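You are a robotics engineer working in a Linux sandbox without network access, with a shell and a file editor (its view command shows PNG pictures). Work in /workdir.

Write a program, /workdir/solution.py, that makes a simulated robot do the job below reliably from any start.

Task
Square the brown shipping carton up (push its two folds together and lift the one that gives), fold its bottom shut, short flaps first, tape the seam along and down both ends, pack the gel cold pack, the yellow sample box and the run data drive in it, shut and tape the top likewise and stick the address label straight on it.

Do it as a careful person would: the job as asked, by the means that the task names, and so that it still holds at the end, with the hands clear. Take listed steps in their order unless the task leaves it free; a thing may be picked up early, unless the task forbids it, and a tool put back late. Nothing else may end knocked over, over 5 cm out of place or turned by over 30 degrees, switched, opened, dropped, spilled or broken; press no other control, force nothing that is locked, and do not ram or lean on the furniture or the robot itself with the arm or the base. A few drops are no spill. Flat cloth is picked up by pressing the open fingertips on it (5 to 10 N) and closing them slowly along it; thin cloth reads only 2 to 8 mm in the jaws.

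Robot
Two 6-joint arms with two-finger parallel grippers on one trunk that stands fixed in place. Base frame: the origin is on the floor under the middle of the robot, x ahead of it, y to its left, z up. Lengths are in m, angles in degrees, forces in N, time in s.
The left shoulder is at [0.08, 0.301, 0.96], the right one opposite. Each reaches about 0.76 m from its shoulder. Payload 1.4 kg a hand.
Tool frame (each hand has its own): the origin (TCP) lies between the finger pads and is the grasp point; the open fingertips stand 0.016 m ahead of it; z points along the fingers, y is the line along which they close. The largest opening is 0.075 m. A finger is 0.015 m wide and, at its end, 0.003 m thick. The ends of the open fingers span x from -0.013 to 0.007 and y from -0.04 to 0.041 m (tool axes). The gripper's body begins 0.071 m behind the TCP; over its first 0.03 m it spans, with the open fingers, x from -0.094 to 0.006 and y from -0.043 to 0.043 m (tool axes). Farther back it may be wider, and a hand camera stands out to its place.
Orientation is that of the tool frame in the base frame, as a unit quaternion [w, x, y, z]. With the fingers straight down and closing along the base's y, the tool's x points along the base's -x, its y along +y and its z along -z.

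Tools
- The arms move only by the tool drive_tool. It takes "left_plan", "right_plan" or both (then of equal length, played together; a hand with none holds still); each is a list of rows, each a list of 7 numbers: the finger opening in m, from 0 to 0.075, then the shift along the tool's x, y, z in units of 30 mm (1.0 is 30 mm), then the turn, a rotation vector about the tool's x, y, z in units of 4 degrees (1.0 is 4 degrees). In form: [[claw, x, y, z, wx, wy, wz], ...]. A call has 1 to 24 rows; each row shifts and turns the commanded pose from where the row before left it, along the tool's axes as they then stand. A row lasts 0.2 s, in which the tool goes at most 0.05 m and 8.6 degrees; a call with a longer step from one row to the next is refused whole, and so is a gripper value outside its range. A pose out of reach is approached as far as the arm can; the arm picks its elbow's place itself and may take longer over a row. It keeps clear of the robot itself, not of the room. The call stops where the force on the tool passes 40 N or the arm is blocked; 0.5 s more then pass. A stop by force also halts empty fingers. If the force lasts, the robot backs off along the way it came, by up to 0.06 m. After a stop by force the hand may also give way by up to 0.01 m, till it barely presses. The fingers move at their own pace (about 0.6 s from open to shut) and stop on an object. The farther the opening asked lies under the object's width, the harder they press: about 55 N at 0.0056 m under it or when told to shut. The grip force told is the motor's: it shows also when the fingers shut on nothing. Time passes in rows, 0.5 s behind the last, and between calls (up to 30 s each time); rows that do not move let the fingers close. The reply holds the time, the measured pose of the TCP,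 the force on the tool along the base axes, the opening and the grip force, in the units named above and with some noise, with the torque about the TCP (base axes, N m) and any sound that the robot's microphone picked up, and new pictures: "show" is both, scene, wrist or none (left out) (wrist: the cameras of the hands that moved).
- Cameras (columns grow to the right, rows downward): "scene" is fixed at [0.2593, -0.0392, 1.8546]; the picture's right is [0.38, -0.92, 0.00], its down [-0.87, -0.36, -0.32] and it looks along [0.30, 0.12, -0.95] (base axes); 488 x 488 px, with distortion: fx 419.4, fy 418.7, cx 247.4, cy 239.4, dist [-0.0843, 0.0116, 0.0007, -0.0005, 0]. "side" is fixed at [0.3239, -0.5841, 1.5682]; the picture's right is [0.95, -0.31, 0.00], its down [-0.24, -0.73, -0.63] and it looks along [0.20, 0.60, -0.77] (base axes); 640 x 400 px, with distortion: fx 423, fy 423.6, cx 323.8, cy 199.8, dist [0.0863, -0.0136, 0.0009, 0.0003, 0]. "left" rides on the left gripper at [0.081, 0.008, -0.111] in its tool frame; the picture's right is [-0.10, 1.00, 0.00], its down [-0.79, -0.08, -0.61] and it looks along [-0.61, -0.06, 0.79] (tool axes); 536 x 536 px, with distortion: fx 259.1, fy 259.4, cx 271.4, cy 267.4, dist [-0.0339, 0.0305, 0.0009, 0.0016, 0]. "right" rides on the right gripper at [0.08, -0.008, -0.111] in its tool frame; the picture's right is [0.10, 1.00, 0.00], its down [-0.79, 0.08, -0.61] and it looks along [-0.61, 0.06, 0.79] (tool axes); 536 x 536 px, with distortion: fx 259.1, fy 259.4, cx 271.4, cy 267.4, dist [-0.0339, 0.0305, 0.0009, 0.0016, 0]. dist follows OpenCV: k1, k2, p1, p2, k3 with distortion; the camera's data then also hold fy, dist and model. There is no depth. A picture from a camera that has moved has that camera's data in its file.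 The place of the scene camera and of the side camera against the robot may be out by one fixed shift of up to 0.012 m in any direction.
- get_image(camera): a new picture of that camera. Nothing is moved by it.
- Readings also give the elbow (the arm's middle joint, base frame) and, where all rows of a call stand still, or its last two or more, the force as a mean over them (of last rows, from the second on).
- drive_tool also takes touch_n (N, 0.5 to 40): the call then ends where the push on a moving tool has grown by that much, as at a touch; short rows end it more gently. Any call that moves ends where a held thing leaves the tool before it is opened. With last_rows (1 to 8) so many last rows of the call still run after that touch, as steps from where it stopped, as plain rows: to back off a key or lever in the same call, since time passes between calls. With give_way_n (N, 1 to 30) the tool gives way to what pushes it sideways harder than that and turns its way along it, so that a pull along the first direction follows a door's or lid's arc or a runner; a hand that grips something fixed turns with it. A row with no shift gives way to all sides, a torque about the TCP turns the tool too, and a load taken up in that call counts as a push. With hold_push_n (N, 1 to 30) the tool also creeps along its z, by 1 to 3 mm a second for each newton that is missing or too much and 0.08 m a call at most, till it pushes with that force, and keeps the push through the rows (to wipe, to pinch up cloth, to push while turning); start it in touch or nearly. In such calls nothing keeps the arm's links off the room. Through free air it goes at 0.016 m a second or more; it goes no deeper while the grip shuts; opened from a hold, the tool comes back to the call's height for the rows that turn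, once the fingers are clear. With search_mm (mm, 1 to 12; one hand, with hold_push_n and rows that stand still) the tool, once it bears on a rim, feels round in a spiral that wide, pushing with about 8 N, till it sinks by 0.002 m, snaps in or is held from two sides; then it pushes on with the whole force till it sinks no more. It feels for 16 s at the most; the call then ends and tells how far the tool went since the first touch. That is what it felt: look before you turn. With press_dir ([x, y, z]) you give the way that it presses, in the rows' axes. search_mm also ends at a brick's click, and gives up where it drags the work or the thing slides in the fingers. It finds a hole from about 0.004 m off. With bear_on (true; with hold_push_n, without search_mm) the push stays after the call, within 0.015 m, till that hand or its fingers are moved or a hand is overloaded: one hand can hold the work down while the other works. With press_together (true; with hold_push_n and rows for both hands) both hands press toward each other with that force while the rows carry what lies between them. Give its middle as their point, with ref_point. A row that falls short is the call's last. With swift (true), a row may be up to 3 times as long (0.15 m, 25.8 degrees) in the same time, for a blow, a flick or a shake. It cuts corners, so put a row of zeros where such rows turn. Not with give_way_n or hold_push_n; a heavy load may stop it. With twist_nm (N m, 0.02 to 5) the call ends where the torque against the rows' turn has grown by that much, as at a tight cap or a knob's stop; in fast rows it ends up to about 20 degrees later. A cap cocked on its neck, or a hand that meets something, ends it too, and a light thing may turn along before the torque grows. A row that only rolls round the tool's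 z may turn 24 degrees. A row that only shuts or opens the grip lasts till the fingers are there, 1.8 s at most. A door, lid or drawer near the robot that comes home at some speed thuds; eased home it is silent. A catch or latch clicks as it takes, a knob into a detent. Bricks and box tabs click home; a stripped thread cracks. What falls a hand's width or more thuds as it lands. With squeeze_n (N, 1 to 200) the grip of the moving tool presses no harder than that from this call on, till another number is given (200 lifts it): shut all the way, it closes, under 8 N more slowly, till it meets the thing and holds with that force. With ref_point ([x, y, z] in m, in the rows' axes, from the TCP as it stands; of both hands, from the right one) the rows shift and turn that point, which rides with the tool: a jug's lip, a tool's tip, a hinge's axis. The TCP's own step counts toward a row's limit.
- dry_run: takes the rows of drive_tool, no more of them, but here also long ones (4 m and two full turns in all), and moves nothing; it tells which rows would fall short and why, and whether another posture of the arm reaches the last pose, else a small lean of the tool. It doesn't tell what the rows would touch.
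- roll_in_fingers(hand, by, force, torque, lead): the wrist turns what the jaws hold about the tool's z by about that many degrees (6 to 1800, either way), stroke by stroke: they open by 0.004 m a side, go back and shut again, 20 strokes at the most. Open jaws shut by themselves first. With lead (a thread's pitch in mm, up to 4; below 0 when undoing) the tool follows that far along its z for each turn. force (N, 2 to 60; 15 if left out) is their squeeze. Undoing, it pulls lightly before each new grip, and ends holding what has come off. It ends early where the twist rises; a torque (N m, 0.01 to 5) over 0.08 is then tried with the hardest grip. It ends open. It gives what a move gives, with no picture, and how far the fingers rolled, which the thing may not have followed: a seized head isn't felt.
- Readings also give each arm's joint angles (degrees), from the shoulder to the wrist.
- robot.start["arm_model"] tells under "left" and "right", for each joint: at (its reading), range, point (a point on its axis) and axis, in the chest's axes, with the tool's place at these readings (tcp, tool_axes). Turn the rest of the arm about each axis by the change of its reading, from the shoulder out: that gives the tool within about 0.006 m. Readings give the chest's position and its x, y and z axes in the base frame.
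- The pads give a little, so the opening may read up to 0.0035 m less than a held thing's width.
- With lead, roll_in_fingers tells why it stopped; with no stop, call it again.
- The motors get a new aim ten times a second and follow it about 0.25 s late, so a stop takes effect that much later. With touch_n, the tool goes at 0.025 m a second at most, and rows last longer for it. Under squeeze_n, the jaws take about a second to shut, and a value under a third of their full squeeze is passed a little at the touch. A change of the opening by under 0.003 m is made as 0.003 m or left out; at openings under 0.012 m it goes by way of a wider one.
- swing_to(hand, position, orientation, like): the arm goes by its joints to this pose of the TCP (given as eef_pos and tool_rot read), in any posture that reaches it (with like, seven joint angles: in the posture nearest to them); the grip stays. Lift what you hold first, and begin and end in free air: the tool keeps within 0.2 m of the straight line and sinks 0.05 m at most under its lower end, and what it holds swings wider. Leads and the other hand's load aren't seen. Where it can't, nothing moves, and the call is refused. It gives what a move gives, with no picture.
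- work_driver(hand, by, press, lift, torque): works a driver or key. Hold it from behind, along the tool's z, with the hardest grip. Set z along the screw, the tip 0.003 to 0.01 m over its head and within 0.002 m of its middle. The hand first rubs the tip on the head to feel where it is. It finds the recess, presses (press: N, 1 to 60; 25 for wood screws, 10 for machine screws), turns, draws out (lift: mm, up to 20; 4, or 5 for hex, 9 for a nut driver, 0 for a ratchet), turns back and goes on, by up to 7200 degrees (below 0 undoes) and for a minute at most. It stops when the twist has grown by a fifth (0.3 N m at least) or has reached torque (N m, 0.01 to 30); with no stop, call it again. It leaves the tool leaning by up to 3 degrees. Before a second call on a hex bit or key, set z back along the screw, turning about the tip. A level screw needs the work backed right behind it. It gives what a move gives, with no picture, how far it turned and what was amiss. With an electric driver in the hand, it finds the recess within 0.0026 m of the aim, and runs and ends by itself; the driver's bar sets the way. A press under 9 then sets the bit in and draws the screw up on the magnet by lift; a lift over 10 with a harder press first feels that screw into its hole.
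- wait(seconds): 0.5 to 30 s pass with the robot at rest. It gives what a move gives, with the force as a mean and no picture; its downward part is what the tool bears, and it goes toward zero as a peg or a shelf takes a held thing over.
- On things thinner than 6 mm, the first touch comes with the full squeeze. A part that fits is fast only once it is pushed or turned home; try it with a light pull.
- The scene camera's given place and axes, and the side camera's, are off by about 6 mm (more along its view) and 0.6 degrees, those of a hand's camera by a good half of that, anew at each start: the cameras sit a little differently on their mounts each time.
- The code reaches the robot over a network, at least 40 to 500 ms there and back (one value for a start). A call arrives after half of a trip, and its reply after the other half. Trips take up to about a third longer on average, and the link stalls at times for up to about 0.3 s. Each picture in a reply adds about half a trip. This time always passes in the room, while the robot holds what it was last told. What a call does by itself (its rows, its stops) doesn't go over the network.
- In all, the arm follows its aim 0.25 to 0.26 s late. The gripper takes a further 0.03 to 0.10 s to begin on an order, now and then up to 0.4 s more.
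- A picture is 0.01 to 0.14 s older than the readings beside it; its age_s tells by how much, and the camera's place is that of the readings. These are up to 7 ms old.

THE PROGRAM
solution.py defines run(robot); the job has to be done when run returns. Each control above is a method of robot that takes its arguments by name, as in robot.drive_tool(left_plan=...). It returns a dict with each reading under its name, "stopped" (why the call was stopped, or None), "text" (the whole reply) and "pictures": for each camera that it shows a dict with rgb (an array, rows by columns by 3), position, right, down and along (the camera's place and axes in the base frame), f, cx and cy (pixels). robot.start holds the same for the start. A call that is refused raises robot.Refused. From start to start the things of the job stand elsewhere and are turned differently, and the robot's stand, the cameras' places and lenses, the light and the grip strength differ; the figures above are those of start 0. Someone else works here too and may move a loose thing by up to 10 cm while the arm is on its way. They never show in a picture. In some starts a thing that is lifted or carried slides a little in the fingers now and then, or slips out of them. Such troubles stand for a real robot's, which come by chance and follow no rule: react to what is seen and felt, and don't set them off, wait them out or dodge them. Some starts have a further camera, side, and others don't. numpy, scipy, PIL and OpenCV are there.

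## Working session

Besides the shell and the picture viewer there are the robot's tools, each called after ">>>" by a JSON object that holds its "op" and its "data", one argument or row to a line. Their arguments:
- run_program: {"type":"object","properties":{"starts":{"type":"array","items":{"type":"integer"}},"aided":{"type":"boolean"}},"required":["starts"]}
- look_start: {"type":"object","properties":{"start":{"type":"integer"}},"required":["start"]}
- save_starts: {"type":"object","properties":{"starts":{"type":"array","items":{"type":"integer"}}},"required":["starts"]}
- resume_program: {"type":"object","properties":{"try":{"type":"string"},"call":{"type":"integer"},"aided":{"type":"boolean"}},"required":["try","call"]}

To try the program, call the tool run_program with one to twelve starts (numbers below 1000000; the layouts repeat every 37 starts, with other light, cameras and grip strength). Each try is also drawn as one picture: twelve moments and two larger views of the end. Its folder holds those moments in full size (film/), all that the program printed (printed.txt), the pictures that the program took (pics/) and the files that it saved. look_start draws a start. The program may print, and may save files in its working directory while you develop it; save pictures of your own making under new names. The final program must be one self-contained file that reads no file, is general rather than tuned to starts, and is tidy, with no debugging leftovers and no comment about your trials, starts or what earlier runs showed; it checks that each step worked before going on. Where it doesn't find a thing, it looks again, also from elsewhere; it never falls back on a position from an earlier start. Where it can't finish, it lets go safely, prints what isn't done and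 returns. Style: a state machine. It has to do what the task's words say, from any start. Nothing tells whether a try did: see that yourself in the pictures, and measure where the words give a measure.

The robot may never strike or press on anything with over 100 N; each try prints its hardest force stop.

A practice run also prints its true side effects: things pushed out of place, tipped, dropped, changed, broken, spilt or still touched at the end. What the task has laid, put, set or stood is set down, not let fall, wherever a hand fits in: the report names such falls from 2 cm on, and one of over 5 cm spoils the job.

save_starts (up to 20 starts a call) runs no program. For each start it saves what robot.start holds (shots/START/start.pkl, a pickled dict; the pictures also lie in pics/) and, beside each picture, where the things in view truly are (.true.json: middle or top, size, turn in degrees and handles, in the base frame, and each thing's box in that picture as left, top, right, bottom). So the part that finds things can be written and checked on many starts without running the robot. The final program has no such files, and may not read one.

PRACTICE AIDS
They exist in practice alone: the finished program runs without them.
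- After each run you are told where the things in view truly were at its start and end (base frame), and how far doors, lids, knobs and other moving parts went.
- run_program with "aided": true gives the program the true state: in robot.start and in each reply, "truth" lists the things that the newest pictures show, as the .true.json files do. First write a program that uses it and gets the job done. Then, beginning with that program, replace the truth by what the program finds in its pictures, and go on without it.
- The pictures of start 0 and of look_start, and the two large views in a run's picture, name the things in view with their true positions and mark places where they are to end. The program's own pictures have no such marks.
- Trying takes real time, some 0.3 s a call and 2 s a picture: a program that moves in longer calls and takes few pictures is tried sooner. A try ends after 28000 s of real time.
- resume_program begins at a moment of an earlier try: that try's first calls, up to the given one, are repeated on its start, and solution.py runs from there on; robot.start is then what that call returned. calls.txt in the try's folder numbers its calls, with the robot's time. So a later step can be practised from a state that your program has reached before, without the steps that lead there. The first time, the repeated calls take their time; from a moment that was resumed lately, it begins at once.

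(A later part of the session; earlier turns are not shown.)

```bash
cd /workdir && cat src/taper.py src/job.py
```

```text
# In the frame of the gun's handle: balls that fill the gun, its roller, and two ways to hold it. The hand reaches
# the gun where it lies only the natural way, and can point it down only when holding it the other way round.
GUN_BALLS = np.array([(-0.045, 0, 0, 0.022), (0, 0, 0, 0.02), (0.05, 0, 0, 0.025), (0.19, -0.008, 0, 0.032),
                      (0.228, -0.028, 0.011, 0.019), (0.228, -0.028, -0.011, 0.019)]
                     + [(0.13 + 0.025 * cos(a), 0.027 + 0.025 * sin(a), 0, 0.033) for a in range(0, 360, 72)])
ROLLER, ROLLER_RADIUS = vec(0.236, -0.033, 0), 0.012
NATURAL = pose((0.012, 0, -0.008), axes((0, 0, -1), (-1, 0, 0)))
REVERSED = pose((0.03, 0, -0.008), axes((0, 0, -1), (1, 0, 0)))


class Gun:
    """Takes the tape gun up and lays it down with the right hand."""

    LEANS = (0, 7, -7, 14, -14, 20, -20)
    MIDDLE = pose((0.094, 0.017, 0))
    SWERVES = ((0, 0), (0.02, -10), (0.03, -20), (0.03, 15))

    def __init__(self, bench):
        self.bench, self.arms, self.room = bench, bench.arms, bench.room
        self.home, self.park, self.returns = None, None, 0

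    @staticmethod
    def hold(F, grasp, lean):
        return F @ pose((0, 0, 0.034 + abs(sin(lean)) * (0.08 if lean < 0 else 0.03)), rx(lean)) @ grasp

    def ratings(self, F, grasp):
        """For each lean of the hand, how well it gets at the gun in each of these frames."""
        stacks = [[pose(z * UP) @ self.hold(F, grasp, lean) for z in (0, 0.07)] for lean in self.LEANS]
        return np.array([rate(self.room, "right", stack, 0.05, touch=(), skip=("table", "tape gun", "tool board")) - abs(lean) / 60
                         for stack, lean in zip(stacks, self.LEANS)])

    def find_park(self):
        """A place at the tool board, far from the work, where the gun can be held both ways."""
        board = self.bench.places["tool board"]
        spots = grid(np.arange(-0.132, 0.21, 0.012), np.arange(-0.07, 0.22, 0.012), np.r_[-110:-35:6, 50:125:6])
        shape = np.array([(x + r * cos(a), y + r * sin(a), 0) for x, y, _, r in GUN_BALLS for a in range(0, 360, 60)])
        left = (shape @ spins(2, spots[:, 2]).transpose(0, 2, 1))[..., 1].max(1) + spots[:, 1]
        costs = 4 * np.maximum(left - 0.2, 0) + 0.45 * (spots[:, 0] < -0.001)
        spots = np.array([spot(board @ F) for F in frames(spots)])
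        value = np.min([self.ratings(frames(spots), grasp).max(0) for grasp in (NATURAL, REVERSED)], 0)
        value = np.minimum(value, self.bench.floor_room(spots, shape, 0, ("tape gun", "tool board")) / 0.02)
        best = np.argmax(value - costs)
        log('park', spots[best], value[best], left[best]) #D
        self.home, self.park = self.bench.places["tape gun"], on_table(spots[best])

    def take(self, grasp):
        arms, F = self.arms, self.bench.places["tape gun"]
        ratings = self.ratings(F[None], grasp)
        needs(ratings.max(), "take the tape gun")
        T = F @ pose((0, 0, 0.034), rx(self.LEANS[ratings.argmax()])) @ grasp
        arms.claw["right"] = 0.05
        self.bench.approach({"right": moved(T, 0.07 * UP)}, "tape gun")
        arms.settle({"right": moved(T, 0.045 * UP)})
        arms.settle({"right": T})
        if grasp is REVERSED:
            grasp = grasp @ pose(self.seen_shift(inv(F @ pose(0.034 * UP)) @ T, (0.008, 0.008, 0.008, 0.5, 0.5, 0.5))[:3] * (-1, 0, -1))
        arms.grip("right", 0.0, squeeze_n=200)
        log('gun width', arms.width('right')) #D
        if not 0.016 < arms.width("right") < 0.03:
            arms.grip("right", 0.05)
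            raise Again("the tape gun wasn't gripped")
        self.note_grasp(grasp)
        arms.move({"right": moved(T, 0.08 * UP)}, 0.012)

    def in_hand(self):
        return "right" in self.bench.held

    def grasp(self):
        return inv(self.bench.held["right"][1]) if self.in_hand() else REVERSED

    def note_grasp(self, grasp):
        self.bench.take_up("right", "tape gun", inv(grasp), GUN_BALLS, 4.3, (0.11, 0.005, 0), ROLLER)

    def seen_shift(self, grasp, spread):
        """How far the gun is off a grasp, by the hub of its roll; the hand sees this only the other way round."""
        view, T, (colour, hub) = self.bench.eyes.look("right")[0], self.arms.at("right"), THINGS["tape gun"].parts[0]
        hub = apply(inv(grasp), hub - 0.034 * UP)
        x, _, share = fit_edges(lambda x: [(view, view.T, colour, apply(T @ nudge(x), hub))],
                                np.zeros(6), spread, (60, 40, 25, 12, 6, 4, 3))
        if np.abs(x / vec(.002, .002, .002, 1, 1, 1)).max() > 1 or share < 0.9: log('gun shift', (x[:3] * 1000).round(), x[3:].round(1), share) #D
        return x * (share > 0.55)

    def measure(self):
        """See how the gun has slid and swung in the fingers."""
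        self.arms.carry("right")
        self.note_grasp(self.grasp() @ inv(nudge(self.seen_shift(self.grasp(), (0.008, 0.001, 0.002, 0.5, 6, 0.5)))))

    def lay(self, F):
        """Lay the gun down in a frame on the table; if it lies elsewhere, it is taken up first."""
        if not self.in_hand():
            ends = np.array([self.bench.places["tape gun"], F])
            self.take(max((NATURAL, REVERSED), key=lambda grasp: self.ratings(ends, grasp).max(0).min()))
        arms, grasp = self.arms, self.grasp()
        T = self.hold(F, grasp, self.LEANS[self.ratings(F[None], grasp).argmax()])
        arms.go({"right": moved(T, 0.08 * UP)}, 0.7)
        arms.move({"right": moved(T, 0.025 * UP)}, 0.012)
        if arms.at("right")[2, 3] > T[2, 3] + 0.042:
            raise Again("something lies under the tape gun")
        arms.settle({"right": moved(T, 0.025 * UP)}, 0.005)
        arms.move({"right": moved(T, -0.004 * UP)}, 0.006)
        self.bench.let_go("right", 0.05)
        self.bench.note("tape gun", F)
        arms.move({"right": moved(arms.at("right"), 0.07 * UP)})

    def put_back(self):
        """True if the gun then lies where it was first taken from. It swerves a little if the feeder is in the way."""
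        if self.home is None:
            return True
        if not self.in_hand():
            self.bench.sight("tape gun", "right")
        places = [self.home @ self.MIDDLE @ pose((0, y, 0), rz(turn)) @ inv(self.MIDDLE) for y, turn in self.SWERVES]
        gaps = [self.room.distance(apply(F, GUN_BALLS[:, :3] + 0.034 * UP), ("table", "tool board", "tape gun")).min() for F in places]
        places = [F for F, gap in zip(places, gaps) if gap >= min(0.04, max(gaps))]
        F, self.returns = places[self.returns % len(places)], self.returns + 1
        self.lay(F)
        x, y, turn = spot(inv(self.home @ self.MIDDLE) @ self.bench.sight("tape gun", "right") @ self.MIDDLE)
        log('gun back', x, y, turn, np.array(gaps)) #D
        return math.hypot(x, y) < 0.04 and abs(turn) < 25


class Taper:
    """Lays one strip from the right end wall over the seam and down the left one, the left hand holding the carton."""

    WALL, DOWN, PRESS = END + ROLLER_RADIUS, -0.058, 5.0
    FIRST = [(tilt, 0) for tilt in (-30, -18, -7)]
    LAST = [(60, 0), (54, 0), (54, 6), (54, 12)]
    RISE = [(-WALL - 0.015, DOWN), (-WALL, 0.014), (-0.05, 0.012)]
    FALL = [(0.12, 0.012), (WALL + 0.005, 0.014), (WALL, DOWN)]
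    HEARD = {"right end": 2, "seam": 7, "left end": 2}

    def __init__(self, bench, gun):
        self.bench, self.arms, self.room, self.gun = bench, bench.arms, bench.room, gun
        self.rips, self.misses = Counter(), 0

    def gun_at(self, B, y, z, tilt, skew):
        """The tool pose that has the roller so far along the seam and so high over the top; after a miss, a little aside."""
        x = (0, 0.007, -0.007)[self.misses % 3]
        return B @ pose((x, y, TOP + z), ry(skew) @ rx(-tilt) @ axes((-1, 0, 0), (0, 0, -1))) @ pose(-ROLLER) @ self.gun.grasp()

    @staticmethod
    def seam(first, last):
        """The roller's way over most of the top, while the gun swings from its first lean to its last."""
        return [(-0.06 + 0.178 * t, 0.012, *(first + (last * (1, 0.5) - first) * t)) for t in np.linspace(0, 1, 7)]

    def armed(self):
        """The room as it is with the gun in the hand."""
        room = self.room.empty_handed()
        room.drop("tape gun", "carton")
        room.load["right"] = np.column_stack([apply(inv(self.gun.grasp()), GUN_BALLS[:, :3]), GUN_BALLS[:, 3]])
        return room

    def reach(self, B, path, leans):
        """For each way to lean the gun, how well it follows a path in each of these frames of the carton."""
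        return np.array([rate(self.armed(), "right", [self.gun_at(B, *point, *lean) for point in path], 0.022, skip=("table",)) - 0.05 * i
                         for i, lean in enumerate(leans)])

    def limits(self, spots):
        B = frames(spots) @ pose(self.bench.carton.HEIGHT * UP)
        return np.minimum(self.reach(B, self.RISE, self.FIRST).max(0), self.reach(B, self.FALL, self.LAST).max(0))

    def plan(self, box):
        """Rating, the gun's leans at both ends, the left hand's pose on both flaps, and its touch beside the seam."""
        room, B, box = self.armed(), box.frame, box._replace(angles=(90,) * 4)
        values, leans, guns = [], [], []
        for path, options in ((self.RISE, self.FIRST), (self.FALL, self.LAST)):
            ratings = self.reach(B[None], path, options)
            values.append(ratings.max())
            leans.append(np.array(options[ratings.argmax()], float))
            guns.append([room.posed("right", self.gun_at(B, *point, *leans[-1]), 0.022) for point in path])
        options = grid((0.08, 0.05, 0.02), range(-15, 61, 15), (-20, 0, 20), (0, 180))
        clamps = np.array([B @ tip_at((0, y, TOP + 0.003), aim(yaw - 90, pitch, roll)) for y, pitch, yaw, roll in options])
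        ratings = rate(room, "left", [pose(0.09 * UP) @ clamps, clamps, clamps], 0.07, [box.blocks()] * 3, guns[0])
        clamp = np.argmax(ratings + options[:, 0] - np.abs(options[:, 1] - 15) / 400 - np.abs(options[:, 2]) / 200)
        stay = box.touch(vec(0.066, 0.015, TOP), UP)
        passing = [room.posed("right", self.gun_at(B, *point), 0.022) for point in self.seam(*leans)[:5:2]]
        R, value, _ = candidates(room, "left", [stay] * 6, clamps[clamp][:3, :3], cornered, guns[1] + passing)
        return min(*values, ratings[clamp], value[0]), leans, clamps[clamp], (stay, R[0])

    def tape(self):
        arms, box, B = self.arms, self.bench.carton, self.bench.carton.frame
        value, (first, last), clamp, (stay, R) = self.plan(box)
        needs(value, "tape the carton")
        along, self.rips = B[:3, 1], Counter()
        arms.claw["left"] = 0.07
        self.bench.approach({"left": moved(clamp, 0.09 * UP), "right": self.gun_at(B, -self.WALL - 0.025, self.DOWN, *first)})
        self.shut(clamp)
        self.bench.note_carton(box._replace(angles=(90,) * 4))
        self.gun.measure()
        self.skip([(-self.WALL - 0.012, self.DOWN, *first)])
        self.roll("right end", [(-self.WALL, z, *first) for z in (self.DOWN, -0.035, -0.012)], along)
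        self.skip([(-self.WALL - 0.004, 0.0, *first), (-self.WALL - 0.002, 0.017, *first), (-0.114, 0.017, *first)])
        self.roll("seam", [(y, 0.012, *first) for y in (-0.114, -0.09, -0.06)], -UP)
        arms.move({"left": [clamp, moved(clamp, 0.04 * UP)]})
        arms.claw["left"] = 0.0
        arms.go({"left": stay.off(0.025).pose(R)}, 0.7)
        arms.move({"left": [stay.pose(R), stay.pressed(R, 8)]}, 0.01)
        self.roll("seam", self.seam(first, last), -UP)
        self.skip([(0.125, 0.017, *last), (self.WALL + 0.005, 0.012, *last), (self.WALL + 0.005, -0.012, *last)])
        arms.move({"left": (stay.pose(R), 2.5 * along - 17 * UP)}, 0.01)
        self.roll("left end", [(self.WALL, z, *last) for z in (-0.012, -0.035, self.DOWN)], -along)
        arms.move({"right": self.gun_at(B, self.WALL + 0.02, self.DOWN, *last)}, 0.01)
        arms.move({"left": [stay.pose(R), stay.off(0.04).pose(R)]}, 0.012)
        log('rips', dict(self.rips), *DEV.pop('roll'), first, last) #D

    def holds(self):
        """Whether tape is seen on each face; on one that can't be seen, it must have been heard to run off the roll."""
        bench, box = self.bench, self.bench.carton
        for side in SIDES:
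            if not shows_tape(bench.views, box, side + " end"):
                bench.views += bench.look_at(apply(box.frame, TAPED[side + " end"][1]), [side], 0.3, 35 - 45 * SIGN[side], 25)
        seen = {face: shows_tape(bench.views, box, face) for face in TAPED}
        log('tape seen', *[(shows_tape(bench.views, box, face), shows_tape.last)[1] for face in TAPED]) #D
        taped = all(self.rips[face] >= self.HEARD[face] if seen[face] is None else seen[face] for face in TAPED)
        self.misses += not taped
        return taped

    def shut(self, clamp):
        """Press both long flaps down with the open fingers of the left hand."""
        for height in (0.07, 0.05, 0.035, 0.02, 0.005, -0.006, -0.006, -0.006):
            self.arms.follow({"left": moved(clamp, height * UP)}, 22)
            self.bench.peek(height, height < 0) #D
        if self.arms.left_over({"left": clamp})["left"][2] < -0.015:
            self.arms.move({"left": moved(clamp, 0.09 * UP)})
            raise Again("the long flaps wouldn't shut")

    def roll(self, face, path, way):
        """Press the roller on a face and run it along a path."""
        arms, B, steer = self.arms, self.bench.carton.frame, 0.0
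        self.gun.measure()
        DEV.setdefault('roll', []).append('|') #D
        for point in [path[0], *path, path[-1]]:
            arms.heard.clear()
            T = self.gun_at(B, *point)
            astray = arms.push({"right": moved(T, steer * B[:3, 0])}, {"right": way}, self.PRESS, self.PRESS)["right"]
            steer = np.clip(steer + 0.5 * arms.left_over({"right": T})["right"] @ B[:3, 0], -0.012, 0.012)
            DEV.setdefault('roll', []).append('%d/%d%s' % (astray * 1000, arms.left_over({"right": T})["right"] @ B[:3, 0] * -1000, '*' * ' '.join(arms.heard).count('rip') + '!' * ' '.join(arms.heard).count('snap'))) #D
            self.rips[face] += any("rip" in sound for sound in arms.heard)
            if abs(astray) > 0.025:
                arms.move({"right": moved(T, -0.03 * way), "left": moved(arms.at("left"), 0.07 * UP)})
                raise Again("the tape gun missed the carton")
            self.bench.peek('roll %.3f %.3f %d: %d' % (*point[:3], len(arms.heard))) #D
        arms.push({"right": moved(T, steer * B[:3, 0])}, {"right": way}, 0, 0)

    def skip(self, path):
        """Take the roller along a path without pressing."""
        stages = [self.gun_at(self.bench.carton.frame, *point) for point in path]
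        self.arms.move({"right": stages}, 0.01)
        self.arms.settle({"right": stages[-1]}, 0.004, 1)
        self.bench.peek('skip %.3f %.3f' % path[-1][:2]) #D


class Job:
    """The state machine: each state does one step, checks it, and names the next state."""

    def __init__(self, robot):
        self.bench = bench = Bench(robot)
        self.arms, self.mover, self.folder, self.gun = bench.arms, Mover(bench), Folder(bench), Gun(bench)
        self.squarer, self.taper, self.packer, self.labeller = Squarer(bench), Taper(bench, self.gun), Packer(bench), Labeller(bench)
        self.visits, self.broken_off, self.uncreased, self.setbacks = Counter(), None, SIDES, 0
        self.to_do = ["square the carton up", "shut and tape its bottom", *("pack the " + name for name in SIZES),
                      "shut and tape its top", "stick the label on", "put the tape gun back"]

    def tick_off(self, part):
        if part in self.to_do:
            self.to_do.remove(part)
            self.visits, self.setbacks = Counter(), 0

    def survey(self):
        self.bench.survey()
        return "square"

    def square(self):
        angle = self.bench.carton.angles[0]
        if angle < 30:
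            self.squarer.make_room()
            self.squarer.open(min(1.3, 0.9 + 0.1 * self.visits["square"]))
        elif angle < 84:
            self.squarer.bend()
        else:
            self.tick_off("square the carton up")
            return "stand_up"
        return "square"

    def stand_up(self):
        lying = self.bench.carton
        goal, _ = self.mover.station(lambda x: min(self.folder.plan(Inverted(x, (0,) * 4), SHORT)[0], self.mover.plan_tip(x)[0]),
                                     range(-10, 41, 5))
        self.mover.tip(goal)
        return "short_flaps" if self.bench.see_carton(Inverted(goal, (0,) * 4), lying).HEIGHT else "square"

    def short_flaps(self):
        """The short flaps are bent far in, so that they spring back no higher than level."""
        box = self.bench.carton
        next_up = SIDES if box.LEGS else self.uncreased[-1:]
        if not box.LEGS and self.packer.jut[next_up[0]] > self.free_jut():
            return "shift_goods"
        self.mover.bring(lambda x: self.folder.plan(box._replace(spot=x), SHORT)[0], range(-10, 41, 5))
        reached = self.folder.fold(SHORT, vec(*(158 if side in next_up else 118 for side in SIDES)))
        self.bench.see_carton()
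        self.uncreased = [side for side, angle in zip(SIDES, reached) if side in self.uncreased and angle < 151 - 3 * self.setbacks]
        self.setbacks += any(side in self.uncreased for side in next_up)
        return "short_flaps" if self.uncreased else "long_flaps"

    def free_jut(self):
        """How far the upper thing may reach from the middle toward a short flap that is to swing past it."""
        return 0.049 - 0.005 * self.setbacks

    def shift_goods(self):
        box = self.bench.carton
        self.mover.bring(lambda x: min(1.5 * self.packer.plan_shift(box._replace(spot=x))[0],
                                       self.folder.plan(box._replace(spot=x), SHORT)[0]), range(-10, 41, 5))
        self.packer.shift(self.uncreased[-1], self.free_jut())
        return "short_flaps"

    def long_flaps(self):
        box = self.bench.carton
        self.mover.bring(lambda x: min(self.taper.plan(box._replace(spot=x))[0], self.folder.plan(box._replace(spot=x), LONG)[0]),
                         range(42, 82, 3), self.taper.limits)
        if min(self.bench.carton.angles[::2]) > 36:
            return "take_gun"
        self.folder.fold(LONG, vec(90, 90))
        jammed = max(self.bench.see_carton().angles[::2]) < 15
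        self.uncreased, self.setbacks = SIDES, self.setbacks + jammed
        return "short_flaps" if jammed else "long_flaps"

    def take_gun(self):
        """A gun that can't be taken the other way round where it lies is first laid where it can."""
        if self.gun.park is None:
            self.gun.find_park()
        if self.gun.in_hand() or self.gun.ratings(self.bench.sight("tape gun", "right")[None], REVERSED).max() < 0:
            self.gun.lay(self.gun.park)
            return "take_gun"
        self.gun.take(REVERSED)
        return "tape"

    def tape(self):
        if not self.gun.in_hand():
            return "take_gun"
        self.gun.measure()
        if self.taper.plan(self.bench.carton)[0] < -0.05 * self.visits["tape"]:
            self.gun.lay(self.gun.park)
            return "long_flaps"
        self.taper.tape()
        return "park_gun"

    def park_gun(self):
        self.gun.lay(self.gun.park)
        box = self.bench.see_carton()
        if min(box.angles[::2]) < 70 or not self.taper.holds():
            return "long_flaps"
        self.tick_off("shut and tape its " + ("bottom" if box.LEGS else "top"))
        return "turn_over" if box.LEGS else "take_label"

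    def handy(self, x):
        """How well the open carton stands at a spot for being packed and for its first folds."""
        box = Upright(x, (0,) * 4)
        return min(self.packer.rating(box), self.folder.plan(box, SHORT)[0])

    def turn_over(self):
        box, grips = self.bench.carton, both(lambda side: on_wall(SHORT[side], -0.033, -SIGN[side] * 0.007))
        land = Upright.HEIGHT - Inverted.HEIGHT + 2 * 0.033
        self.mover.bring(lambda x: self.mover.plan(grips, x, 0.08, land, box._replace(spot=x))[0], range(10, 46, 5))
        goal, _ = self.mover.station(lambda x: min(self.handy(x), self.mover.plan(grips, x, 0.08, land)[0]), range(-10, 41, 5))
        self.mover.convey(grips, goal, 6.5, 0.08, land)
        self.bench.note_carton(Upright(goal, (0,) * 4))
        unturned = box._replace(spot=self.bench.see_carton().spot)
        if not shows_tape(self.bench.views, unturned):
            return "pack"
        self.bench.note_carton(unturned)
        return "turn_over"

    def pack(self):
        for name in self.packer.contents():
            self.tick_off("pack the " + name)
        if len(self.packer.packed) == len(SIZES):
            self.packer.see_upper()
            return "short_flaps"
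        if "left" in self.bench.held:
            self.packer.place()
        else:
            self.mover.bring(self.handy, range(-10, 41, 5))
            self.bench.stand_aside("right")
            self.packer.fetch()
        return "pack"

    def take_label(self):
        box, pinch = self.bench.carton, self.labeller.plan_draw()[1]
        self.mover.bring(lambda x: self.labeller.plan(box._replace(spot=x), pinch)[0], range(10, 82, 5))
        self.labeller.draw()
        return "lay_label"

    def lay_label(self):
        if self.labeller.lay(1.2 ** (self.visits["lay_label"] - 1)):
            return "stick_label"
        return "lay_label" if "right" in self.bench.held else "take_label"

    def stick_label(self):
        self.labeller.stick()
        if self.labeller.on_carton() is None:
            self.labeller.hold(self.labeller.pinch)
            return "lay_label"
        self.tick_off("stick the label on")
        return "tidy"

    def tidy(self):
        self.bench.stand_aside("left")
        if not self.gun.put_back():
            return "tidy"
        self.tick_off("put the tape gun back")
        self.bench.stand_aside("right")
        return "done"

    def recover(self):
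        self.bench.withdraw()
        if self.bench.carton is not None:
            self.bench.see_carton()
        return self.broken_off

    def step(self, state):
        self.visits[state] += 1
        if self.visits[state] > 12:
            raise GiveUp("the step %s didn't succeed" % state)
        try:
            return getattr(self, state)()
        except Again as reason:
            log('!! again', str(reason)); DEV['again'] -= 1 #D
            if DEV['again'] < 0: raise #D
            if state != "recover":
                self.broken_off = state
            return "recover"

    def give_up(self):
        """Set down whatever is held and leave with open hands, as far as each of these can still be done."""
        for act in (self.bench.withdraw, self.packer.put_back, self.tidy, *(lambda side=side: self.bench.let_go(side, 0.075) for side in SIDES)):
            try:
                act()
            except (GiveUp, Again, self.arms.robot.Refused) as reason:
                print("While letting go:", reason)


def run(robot):
    job, state = Job(robot), "survey"
    try:
        while state != "done":
            state = job.step(state)
        print("The carton is packed, taped and labelled.")
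    except (GiveUp, robot.Refused) as reason:
        job.give_up()
        print("Stopped because %s. Not done: %s." % (reason, ", ".join(job.to_do) or "nothing"))
```

```bash
cd /workdir && cat src/packer.py src/dev.py
```

```text
class Packer:
    """Packs with the left hand: the two flat things on each other at the far wall, the yellow box at the near one."""

    LOWER, UPPER, BESIDE = (0.034, -0.002), (0.034, 0.013), (-0.034, 0.004)
    FLOOR = 0.007 - Upright.HEIGHT
    OPEN_TIPS = np.array([(x, y, 0.016) for x in (-0.013, 0.007) for y in (-0.04, 0.04)])
    GRASPS = grid(range(-60, 61, 10), range(-10, 11, 5), (0, 180))
    ENTRIES = grid((90, -90), range(-15, 16, 5), range(-12, 13, 4), range(-30, 31, 15), (-15, 0, 15))

    def __init__(self, bench):
        self.bench, self.arms, self.room = bench, bench.arms, bench.room
        self.packed, self.jut = [], None
        self.entries = {up: np.array([rz(turn) @ rx(tilt + more_tilt * up ** 2) @ aim(0, pitch + more_pitch * up ** 2)
                                      for turn, pitch, tilt, more_pitch, more_tilt in self.ENTRIES]) for up in (1, 0.75, 0.5, 0.25, 0)}

    def plan_pick(self, name):
        """Rating, the tool pose to grip a thing in, and the frame that the thing takes between the jaws."""
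        F, (pitch, tilt, roll) = self.bench.places[name], self.GRASPS.T
        R = np.array([rx(t) @ aim(0, p, r) for p, t, r in self.GRASPS])
        height = BOARD + 0.004 + np.maximum(SIZES[name][2] - 0.002, -(self.OPEN_TIPS @ R.transpose(0, 2, 1))[..., 2].min(1))
        T = F @ poses(np.outer(height, UP), R)
        value = rate(self.room, "left", [T, pose(0.07 * UP) @ T], 0.075, touch=("table", "goods board"), skip=(name,))
        i = np.argmax(3 * np.minimum(value, 0.4) - np.abs(pitch) / 80 - np.abs(tilt) / 20 - np.abs(ik_rows("left", T)[0][:, 5]) / 2000)
        return value[i] - abs(tilt[i]) / 50, T[i], F @ pose(height[i] * UP, rx(tilt[i])) @ pose(-height[i] * UP)

    def plan_place(self, box, seat, height, upward=-UP):
        """Rating and the hand's way down to a height over a seat; upward is the held thing's top in the tool frame."""
        end, top = vec(*seat, self.FLOOR + height), vec(seat[0] / 2, seat[1], 0.2)
        stacks = [box.frame @ poses(end + (top - end) * up, R) for up, R in self.entries.items()]
        value = rate(self.room.empty_handed(), "left", stacks, 0.066, [box.blocks()] * 5, touch=("table",))
        slant = np.degrees(np.arccos(np.clip(self.entries[0][:, 2] @ upward, -1, 1)))
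        i = np.argmax(np.minimum(value, 0.5) - slant / 80 - np.abs(self.ENTRIES[:, 3:]).sum(1) / 500)
        return value[i], [stack[i] for stack in stacks]

    def plan_shift(self, box):
        """Rating, and the poses of the shut fingers on the upper thing at either end of the gap between the short flaps."""
        pitches = {"left": (0, -8, 8), "right": (20, 12, 22)}
        ends = both(lambda side: np.array([box.frame @ tip_at((0.032, 0.0145 + 0.01 * SIGN[side] - pitch / 1150, -0.004), aim(-90, pitch))
                                           for pitch in pitches[side]]))
        value = rate(self.room, "left", [pose(z * UP) @ T for T in ends.values() for z in (0, 0.15)], 0.0, skip=("carton",))
        return value.max(), both(lambda side: ends[side][value.argmax()])

    def rating(self, box):
        return min(3.5 * self.plan_place(box, self.LOWER, 0.026)[0], 3.5 * self.plan_place(box, self.BESIDE, 0.042)[0], 1.5 * self.plan_shift(box)[0])

    def contents(self):
        """What is in the carton, with anything that slipped out of the fingers over it."""
        for name in SIZES:
            place = inv(self.bench.carton.frame) @ self.bench.places[name]
            if name not in self.packed and (np.abs(place[:2, 3]) < (0.06, 0.09)).all():
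                self.packed.append(name)
                self.room.drop(name)
        return self.packed

    def see_upper(self):
        """From over the open carton, see how far the upper thing juts from the middle toward each end."""
        name, B = [name for name in self.packed if name != "yellow sample box"][-1], self.bench.carton.frame
        self.arms.go({"left": self.plan_place(self.bench.carton, self.UPPER, 0.044)[1][0]})
        F = find(self.bench.eyes.look("left"), labelled_block(name, 0.049 - SIZES[name][2], "card"),
                 spot(B @ pose((0.036, 0.008, 0), rz(90))), vec(0.015, 0.025, 10))
        along = 0.005 if F is None else (inv(B) @ F)[1, 3]
        log('upper', F is not None, along) #D
        self.jut = both(lambda side: SIZES[name][0] / 2 + SIGN[side] * along)

    def shift(self, side, jut):
        """Slide the upper thing away from one end: it is too long for both short flaps to be bent past it where it lies."""
        arms, (value, ends) = self.arms, self.plan_shift(self.bench.carton)
        needs(value, "make room for a flap")
        stroke = np.clip(self.jut[side] - jut + 0.004, 0.008, 0.023)
        self.jut = both(lambda end: self.jut[end] + (-stroke if end == side else stroke))
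        start, end = ends[side], blend(ends[side], ends[other_side(side)], stroke / 0.023)
        force = 1.5 * unit((end - start)[:3, 3]) - 3 * UP
        self.bench.stand_aside("right")
        arms.claw["left"] = 0.0
        self.bench.approach({"left": moved(start, 0.15 * UP)})
        arms.settle({"left": moved(start, 0.1 * UP)})
        arms.move({"left": [start, (start, -3 * UP)]}, 0.012)
        self.told('run data drive') #D
        arms.move({"left": [(start, force), (end, force)]}, 0.008)
        self.told('run data drive'); self.told('gel cold pack'); log(*true_carton()) #D
        arms.move({"left": [end, moved(end, 0.15 * UP)]})

    def fetch(self):
        """Take the next thing that is within reach; if none is, draw the nearest one closer."""
        name = max((name for name in SIZES if name not in self.packed), key=lambda name: min(self.plan_pick(name)[0], 0.2))
        self.bench.sight(name, "left")
        if self.plan_pick(name)[0] > 0.15:
            self.pick(name)
        else:
            self.drag(name)

    def drag(self, name):
        """Slide a thing that lies too far off toward the shoulder, under the fingertips."""
        arms, room, F = self.arms, self.room.empty_handed(), self.bench.places[name]
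        way, top = unit(vec(0.06, 0.3, TABLE) - F[:3, 3]), apply(F, (0, 0, BOARD + SIZES[name][2]))
        start, end = Touch(top + 0.008 * way, UP), Touch(top + 0.098 * way, UP)
        room.drop(name)
        R, value, _ = candidates(room, "left", [start.off(0.04), start, end], arms.at("left")[:3, :3], end_on)
        needs(value[0], "take the " + name)
        arms.claw["left"] = 0.0
        self.bench.approach({"left": start.off(0.04).pose(R[0])}, name)
        arms.settle({"left": start.off(0.02).pose(R[0])})
        arms.move({"left": [start.pose(R[0]), start.pressed(R[0], 5), *((touch.pose(R[0]), 3 * way - 5 * UP) for touch in (start, end)),
                            end.pose(R[0]), end.off(0.04).pose(R[0])]}, 0.009)
        self.bench.note(name, moved(F, 0.09 * way))

    def pick(self, name):
        arms, (_, T, F), (length, width, height) = self.arms, self.plan_pick(name), SIZES[name]
        arms.claw["left"] = 0.075
        self.bench.approach({"left": moved(T, 0.07 * UP)}, name)
        arms.settle({"left": moved(T, 0.045 * UP)})
        arms.settle({"left": T})
        arms.grip("left", 0.0, squeeze_n=12)
        arms.hold(0.5)
        log('pick', name, _, (inv(F) @ T)[:3, 2], 'width', arms.width('left')) #D
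        if abs(arms.width("left") - width) > 0.007:
            arms.grip("left", 0.075, squeeze_n=200)
            raise Again("the %s wasn't gripped" % name)
        middle = vec(0, 0, BOARD + height / 2)
        self.bench.take_up("left", name, inv(T) @ F, [(x * length, 0, middle[2], 0.03) for x in (-0.3, 0, 0.3)], 1.0, middle)
        arms.move({"left": moved(T, 0.07 * UP)}, 0.012)

    def place(self):
        arms, (name, held) = self.arms, self.bench.held["left"]
        under = sum(SIZES[other][2] for other in self.packed if "yellow sample box" not in (name, other))
        seat = self.BESIDE if name == "yellow sample box" else self.UPPER if under else self.LOWER
        value, path = self.plan_place(self.bench.carton, seat, under + inv(held)[2, 3] - BOARD, held[:3, 2])
        needs(value, "pack the carton")
        self.bench.approach({"left": path[0]})
        arms.settle({"left": path[0]})
        arms.move({"left": path[1:3]}, 0.015)
        arms.settle({"left": path[3]})
        arms.move({"left": [path[4], (path[4], -2 * UP)]}, 0.008)
        self.bench.peek('down'); self.told(name) #D
        self.bench.let_go("left", 0.068)
        self.packed.append(name)
        arms.move({"left": path[3::-1]})
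        self.told(name) #D

    def put_back(self):
        if "left" in self.bench.held:
            name, held = self.bench.held["left"]
            T = self.bench.places[name] @ inv(held)
            self.arms.go({"left": moved(T, 0.07 * UP)})
            self.arms.move({"left": T}, 0.012)
            self.bench.let_go("left", 0.075)
            self.arms.move({"left": moved(T, 0.07 * UP)})


class Labeller:
    """Lifts the label off its feeder by a corner and sticks it on the near long flap, along the seam."""

    OPTIONS = grid((-75, -62, -88, -50, 62, 50, 75), (68, 60, 52))
    PINCHES = np.array([pose((-0.047, -0.028 * np.sign(yaw), 0), aim(yaw, pitch, 90 * np.sign(yaw))) for yaw, pitch in OPTIONS])
    DABS = ((0.025, 0), (-0.035, 0.018), (-0.035, -0.018), (0.035, -0.018), (0.035, 0.018), (0, 0))

    def __init__(self, bench):
        self.bench, self.arms, self.room = bench, bench.arms, bench.room
        self.pinch = None

    @staticmethod
    def back(T, by, up=0.0):
        """Tool poses drawn back level, against the way that the fingers point."""
        T, way = T.copy(), T[..., :2, 2]
        T[..., :2, 3] -= by * way / np.linalg.norm(way, axis=-1, keepdims=True)
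        return pose(up * UP) @ T

    def plan_draw(self):
        """Rating, the best pinch in the label's frame, and the hand's way: before the label, at it, and off the feeder."""
        F, (yaw, pitch) = moved(self.bench.places["address label"], LABEL_HEIGHT * UP), self.OPTIONS.T
        stacks = [F @ pose((-out, 0, up)) @ self.PINCHES for out, up in ((0, 0), (0.01, 0.02), (0.01, 0.05), (0.01, 0.1))]
        stacks.insert(0, self.back(stacks[0], 0.04))
        value = rate(self.room, "right", stacks, 0.045, touch=("address label",))
        i = np.argmax(np.minimum(value, 0.3) + pitch / 80 - (yaw > 0) / 10 - np.abs(np.abs(yaw) - 70) / 500)
        return value[i], self.PINCHES[i], [stack[i] for stack in stacks]

    @staticmethod
    def seat(pinch):
        return pose((-0.042, 0, TOP), rz(90 * np.sign(pinch[1, 3])))

    def plan(self, box, pinch):
        """Rating, the right hand's pose with the label in its seat, and the left hand's touches with its orientation."""
        room, T = self.room.empty_handed(), box.frame @ self.seat(pinch) @ pinch
        stacks = [self.back(T[None], *shift) for shift in ((0, 0.1), (0, 0.008), (0.05, 0.016))]
        reach = rate(room, "right", stacks, 0.015, skip=("carton",))[0]
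        dabs = [box.touch(apply(self.seat(pinch), (*point, 0)), UP) for point in self.DABS]
        others = [room.posed("right", stacks[i][0]) for i in (1, 2, 2, 2)]
        R, value, _ = candidates(room, "left", dabs[:4], self.arms.at("left")[:3, :3], end_on, others)
        return min(reach, value[0]), T, dabs, R[0]

    def hold(self, pinch):
        self.pinch = pinch
        self.bench.take_up("right", "label", inv(pinch), [(x, 0, z, 0.04) for x, z in ((-0.02, -0.015), (0.015, -0.035))])

    def draw(self):
        """Lift the label till it comes off, at which it turns a little about the pinched corner."""
        arms = self.arms
        self.bench.sight("address label", "right")
        value, pinch, path = self.plan_draw()
        needs(value, "take the label")
        arms.claw["right"] = 0.045
        self.bench.approach({"right": path[0]}, "address label")
        arms.settle({"right": path[0]})
        arms.settle({"right": path[1]})
        arms.grip("right", 0.0, squeeze_n=30)
        arms.hold(0.5)
        self.told('pinched') #D
        for T in path[2:]:
            arms.move({"right": T}, 0.008)
        self.told('out') #D
        self.hold(pose(pinch[:3, 3], rz(-4 * np.sign(pinch[1, 3])) @ pinch[:3, :3]))

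    def on_feeder(self):
        place = spot(self.bench.places["address label"])
        return find(self.bench.overview_of("address label"), THINGS["address label"], place, vec(0.03, 0.03, 20)) is not None

    def on_carton(self):
        """The frame in which the label lies on the carton, against that of its seat, or None."""
        seat = self.bench.carton.frame @ self.seat(self.pinch)
        for swerve, dip in ((0, 60), (30, 50)):
            views = self.bench.look_at(seat[:3, 3], ["left"], 0.3, swerve, dip) + self.bench.eyes.overview()
            F = find(views, THINGS["laid label"], spot(seat), vec(0.03, 0.03, 30))
            log('label seen', F is not None and spot(inv(seat) @ F), find.last[1], find.last[3]); self.told('true') #D
            if F is not None:
                return inv(on_table(spot(seat))) @ F
        return None

    def lay(self, slack):
        """Let the hanging label down on its seat; it holds only once it is pressed. Lift it again if it lies askew."""
        arms, (value, T, _, _) = self.arms, self.plan(self.bench.carton, self.pinch)
        needs(value, "stick the label on")
        arms.claw["right"] = 0.0
        self.bench.approach({"right": self.back(T, 0, 0.1)})
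        arms.settle({"right": self.back(T, 0, 0.1)})
        arms.move({"right": self.back(T, 0, 0.008)}, 0.008)
        arms.carry("right")
        miss = self.on_carton()
        if miss is not None and (np.abs(spot(miss)) < slack * vec(0.02, 0.006, 3)).all():
            return True
        arms.move({"right": self.back(T, 0, 0.1)}, 0.008)
        self.hold(self.pinch if miss is None else inv(miss) @ self.pinch)
        if miss is None and self.on_feeder():
            self.bench.let_go("right", 0.045)
        return False

    def stick(self):
        """Hold the label down with the left hand while the right one leaves it, then press it on all over."""
        arms, (_, T, dabs, R) = self.arms, self.plan(self.bench.carton, self.pinch)
        arms.claw["left"] = 0.0
        arms.go({"left": dabs[0].off(0.03).pose(R)}, 0.7)
        arms.move({"left": [dabs[0].pose(R), dabs[0].pressed(R, 8)]}, 0.008)
        if "right" in self.bench.held:
            self.bench.let_go("right", 0.015)
            arms.move({"right": [self.back(T, 0.01, 0.014), self.back(T, 0.05, 0.016)]}, 0.008)
        presses = [[dab.off(0.02).pose(R), dab.pose(R), *[dab.pressed(R, 8)] * 3, dab.pose(R), dab.off(0.02).pose(R)] for dab in dabs]
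        arms.move({"left": sum(presses, [])[5:]}, 0.012)


import pickle, time, base64, zlib, traceback
from PIL import Image
LOG = open('log.txt', 'w'); DEV = dict(n=0, pic=0, T={}, fresh={})
def log(*a):
    print(*[np.round(x, 3).tolist() if isinstance(x, np.ndarray) else (round(float(x), 3) if isinstance(x, (float, np.floating)) else x) for x in a], file=LOG, flush=True)
_call = Arms.call
def call(s, name, **a):
    try: r = _call(s, name, **a)
    except s.robot.Refused as e: log('  >>refused', name, str(e)[:150]); raise
    DEV['n'] += 1
    for t in r.get('truth', []): k = t['name'].replace('brown shipping carton ', ''); DEV['T'][k] = t; DEV['fresh'][k] = DEV['n']
    extra = [l for l in r['text'].split('\n') if not l.startswith(('time', 'left_', 'right_', 'chest', 'stops so')) and 'allow a turn' not in l and l != 'heard: rip']
    if extra and name != 'get_image': log('  >>#%d' % DEV['n'], [e[:200] for e in extra])
    for c, p in (r.get('pictures') or {}).items():
        DEV['pic'] += 1; f = 'p%03d_%s' % (DEV['pic'], c); Image.fromarray(p['rgb']).save(f + '.png', compress_level=1)
        pickle.dump(dict({k: v for k, v in p.items() if k != 'rgb'}, r={k: v for k, v in s.reply.items() if k not in ('pictures', 'arm_model')}, T=DEV['T'], fresh=DEV['fresh'], n=DEV['n'], state=DEV.get('state'), faults=FAULTS, mount=DEV['job'].bench.eyes.mount, load=s.room.load), open(f + '.pkl', 'wb'))
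    return r
Arms.call = call
def true_spot(n):
    T = DEV['T']; k = {'flat carton': 'brown shipping carton', 'tape gun': 'blue tape gun', 'leaflet': 'carton leaflet'}.get(n, n)
    if k not in T or DEV['fresh'][k] < DEV['n'] - 4: return None
    t = T[k]
    if n == 'tape gun': return vec(*t['handles'][0][:2], heading(np.array(t['centre']) - t['handles'][0]) - 10.5)
    x = vec(*t['centre'][:2], t['yaw'] + (0 if n in SIZES else 90))
    return spot(on_table(x) @ pose((-0.091, 0, 0))) if n == 'leaflet' else x
def told(s, n, F):
    x, score, doubt, share = find.last; t = true_spot(n); e = None if t is None else vec(*(x - t)[:2] * 1000, wrap(x[2] - t[2], 180)).round()
    log('!! find' if F is None or (e is not None and np.abs(e).max() > 7) else 'find', n, 'p%d' % DEV['pic'], x, 'err', e, round(float(score), 2), round(float(share), 2), F is not None)
Bench.told = told

def true_carton():
    """(description, frame of the wall centre with x toward the top flaps)"""
    T = DEV['T']; f = lambda n: round(T[n]['now']) if n in T and DEV['fresh'][n] > DEV['n'] - 5 else None
    if 'back wall' not in T: return []
    c = T['brown shipping carton']; i = T.get('inside'); o = ['wall', f('back wall') and 180 - f('back wall')]
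    if c['centre'][2] < 0.76: o = ['front', vec(*c['centre'][:2], wrap(c['yaw'] + 90, 180))] + o
    elif i: o = ['in', vec(*i['top'], wrap(i['yaw'] + 90 - 30, 180) + 30), 'tilt', c.get('tilt')] + o
    for e in ('bottom', 'top'):
        a = [f('%s %s flap' % (n, e)) for n in ('left', 'right', 'front', 'back')]
        if any(a): o += [e[0], a]
    return o
def told_carton(s, c, share): log('SEE', 'p%d' % DEV['pic'], type(c).__name__, c.spot, np.round(c.angles), round(float(share), 2), 'sk', round(find_carton.askew * 57), '|', *true_carton())
def peek(s, tag, picture=True):
    a, B = s.arms, s.carton.frame
    if not DEV.get('peek') or DEV['state'] not in DEV['peek']: return
    if picture: a.call('get_image', camera=s.eyes.fixed[-1])
    log('  ', tag, *[x for k in SIDES for x in (k[0], (apply(inv(B), a.point(k)) * 1000).round(), (B[:3, :3].T @ a.spring(k)).round())], *(['p%d' % DEV['pic']] + true_carton() if picture else []))
Bench.told_carton, Bench.peek = told_carton, peek
def told_item(s, n):
    b = s.bench; b.eyes.look('left'); t = DEV['T'][n]; B = b.carton.frame
    log('item', n[:6], 'p%d' % DEV['pic'], (apply(inv(B), t['centre']) * 1000).round(), 'yaw', round(wrap(t['yaw'] - b.carton.spot[2] - 90, 180)), 'tilt', t.get('tilt'), t.get('foot_top_z'), 'tcp', (apply(inv(B), s.arms.at('left')[:3, 3]) * 1000).round(), s.arms.spring('left').round(), DEV['n'] - DEV['fresh'][n], *true_carton()[:2])
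def told_label(s, tag):
    b = s.bench; tag == 'true' or b.eyes.look(b.eyes.fixed[-1]); t = DEV['T']['address label']; B = b.carton.frame if tag not in ('pinched', 'out') else b.places['address label']
    log('label', tag, 'p%d' % DEV['pic'], (apply(inv(B), t['centre']) * 1000).round(), 'yaw', round(wrap(t['yaw'] - heading(B[:3, 0]), 90)), 'tilt', t.get('tilt'), 'tcp', (apply(inv(B), s.arms.at('right')[:3, 3]) * 1000).round(), s.arms.width('right'), s.arms.spring('right').round(), DEV['n'] - DEV['fresh']['address label'])
Packer.told, Labeller.told = told_item, told_label
def parts(job): return dict(job=job, bench=job.bench, arms=job.arms, room=job.bench.room, eyes=job.bench.eyes, **{k: v for k, v in vars(job).items() if k in ('gun', 'packer', 'labeller', 'taper')})
def plain(v): return not (hasattr(v, '__dict__') and not isinstance(v, (dict, tuple)))
def snapshot(job):
    d = {n: {k: (('@', type(v).__name__, tuple(v)) if isinstance(v, Carton) else v) for k, v in vars(o).items() if plain(v) and k not in ('reply', 'robot', 'views', 'entries')} for n, o in parts(job).items()}
    return pickle.dumps((d, FAULTS, {k: v for k, v in DEV.items() if k in ('n', 'pic', 'T', 'fresh', 'state')}))
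def restore(job, data):
    d, faults, dev = pickle.loads(data); FAULTS.update(faults); DEV.update(dev)
    for n, o in parts(job).items():
        for k, v in d.get(n, {}).items(): setattr(o, k, globals()[v[1]](*v[2]) if isinstance(v, tuple) and len(v) == 3 and isinstance(v[0], str) else v)
    return dev['state']
def dev_run(robot, saved=None, stop=(), peek=(), first=None, again=0, most=3):
    DEV['job'] = job = Job(robot); state = 'survey'; t0 = time.time()
    if saved: state = restore(job, zlib.decompress(base64.b64decode(saved)))
    state = first or state; DEV['peek'] = peek; DEV['again'] = again
    try:
        while state != 'done':
            DEV['state'] = state; open('s%04d_%s.pk' % (DEV['n'], state), 'wb').write(snapshot(job))
            log('STATE', state, '#%d' % DEV['n'], 'sim', round(job.arms.reply['time']), 'real', round(time.time() - t0), 'cpu', round(time.process_time()))
            if state in stop or job.visits[state] >= most + 3 * (state in ('square', 'take_gun', 'pack', 'short_flaps')): break
            state = job.step(state)
    except Exception: log('!! END', traceback.format_exc()[-500:])
    log('END', state, '#%d' % DEV['n'], 'real', round(time.time() - t0))
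```

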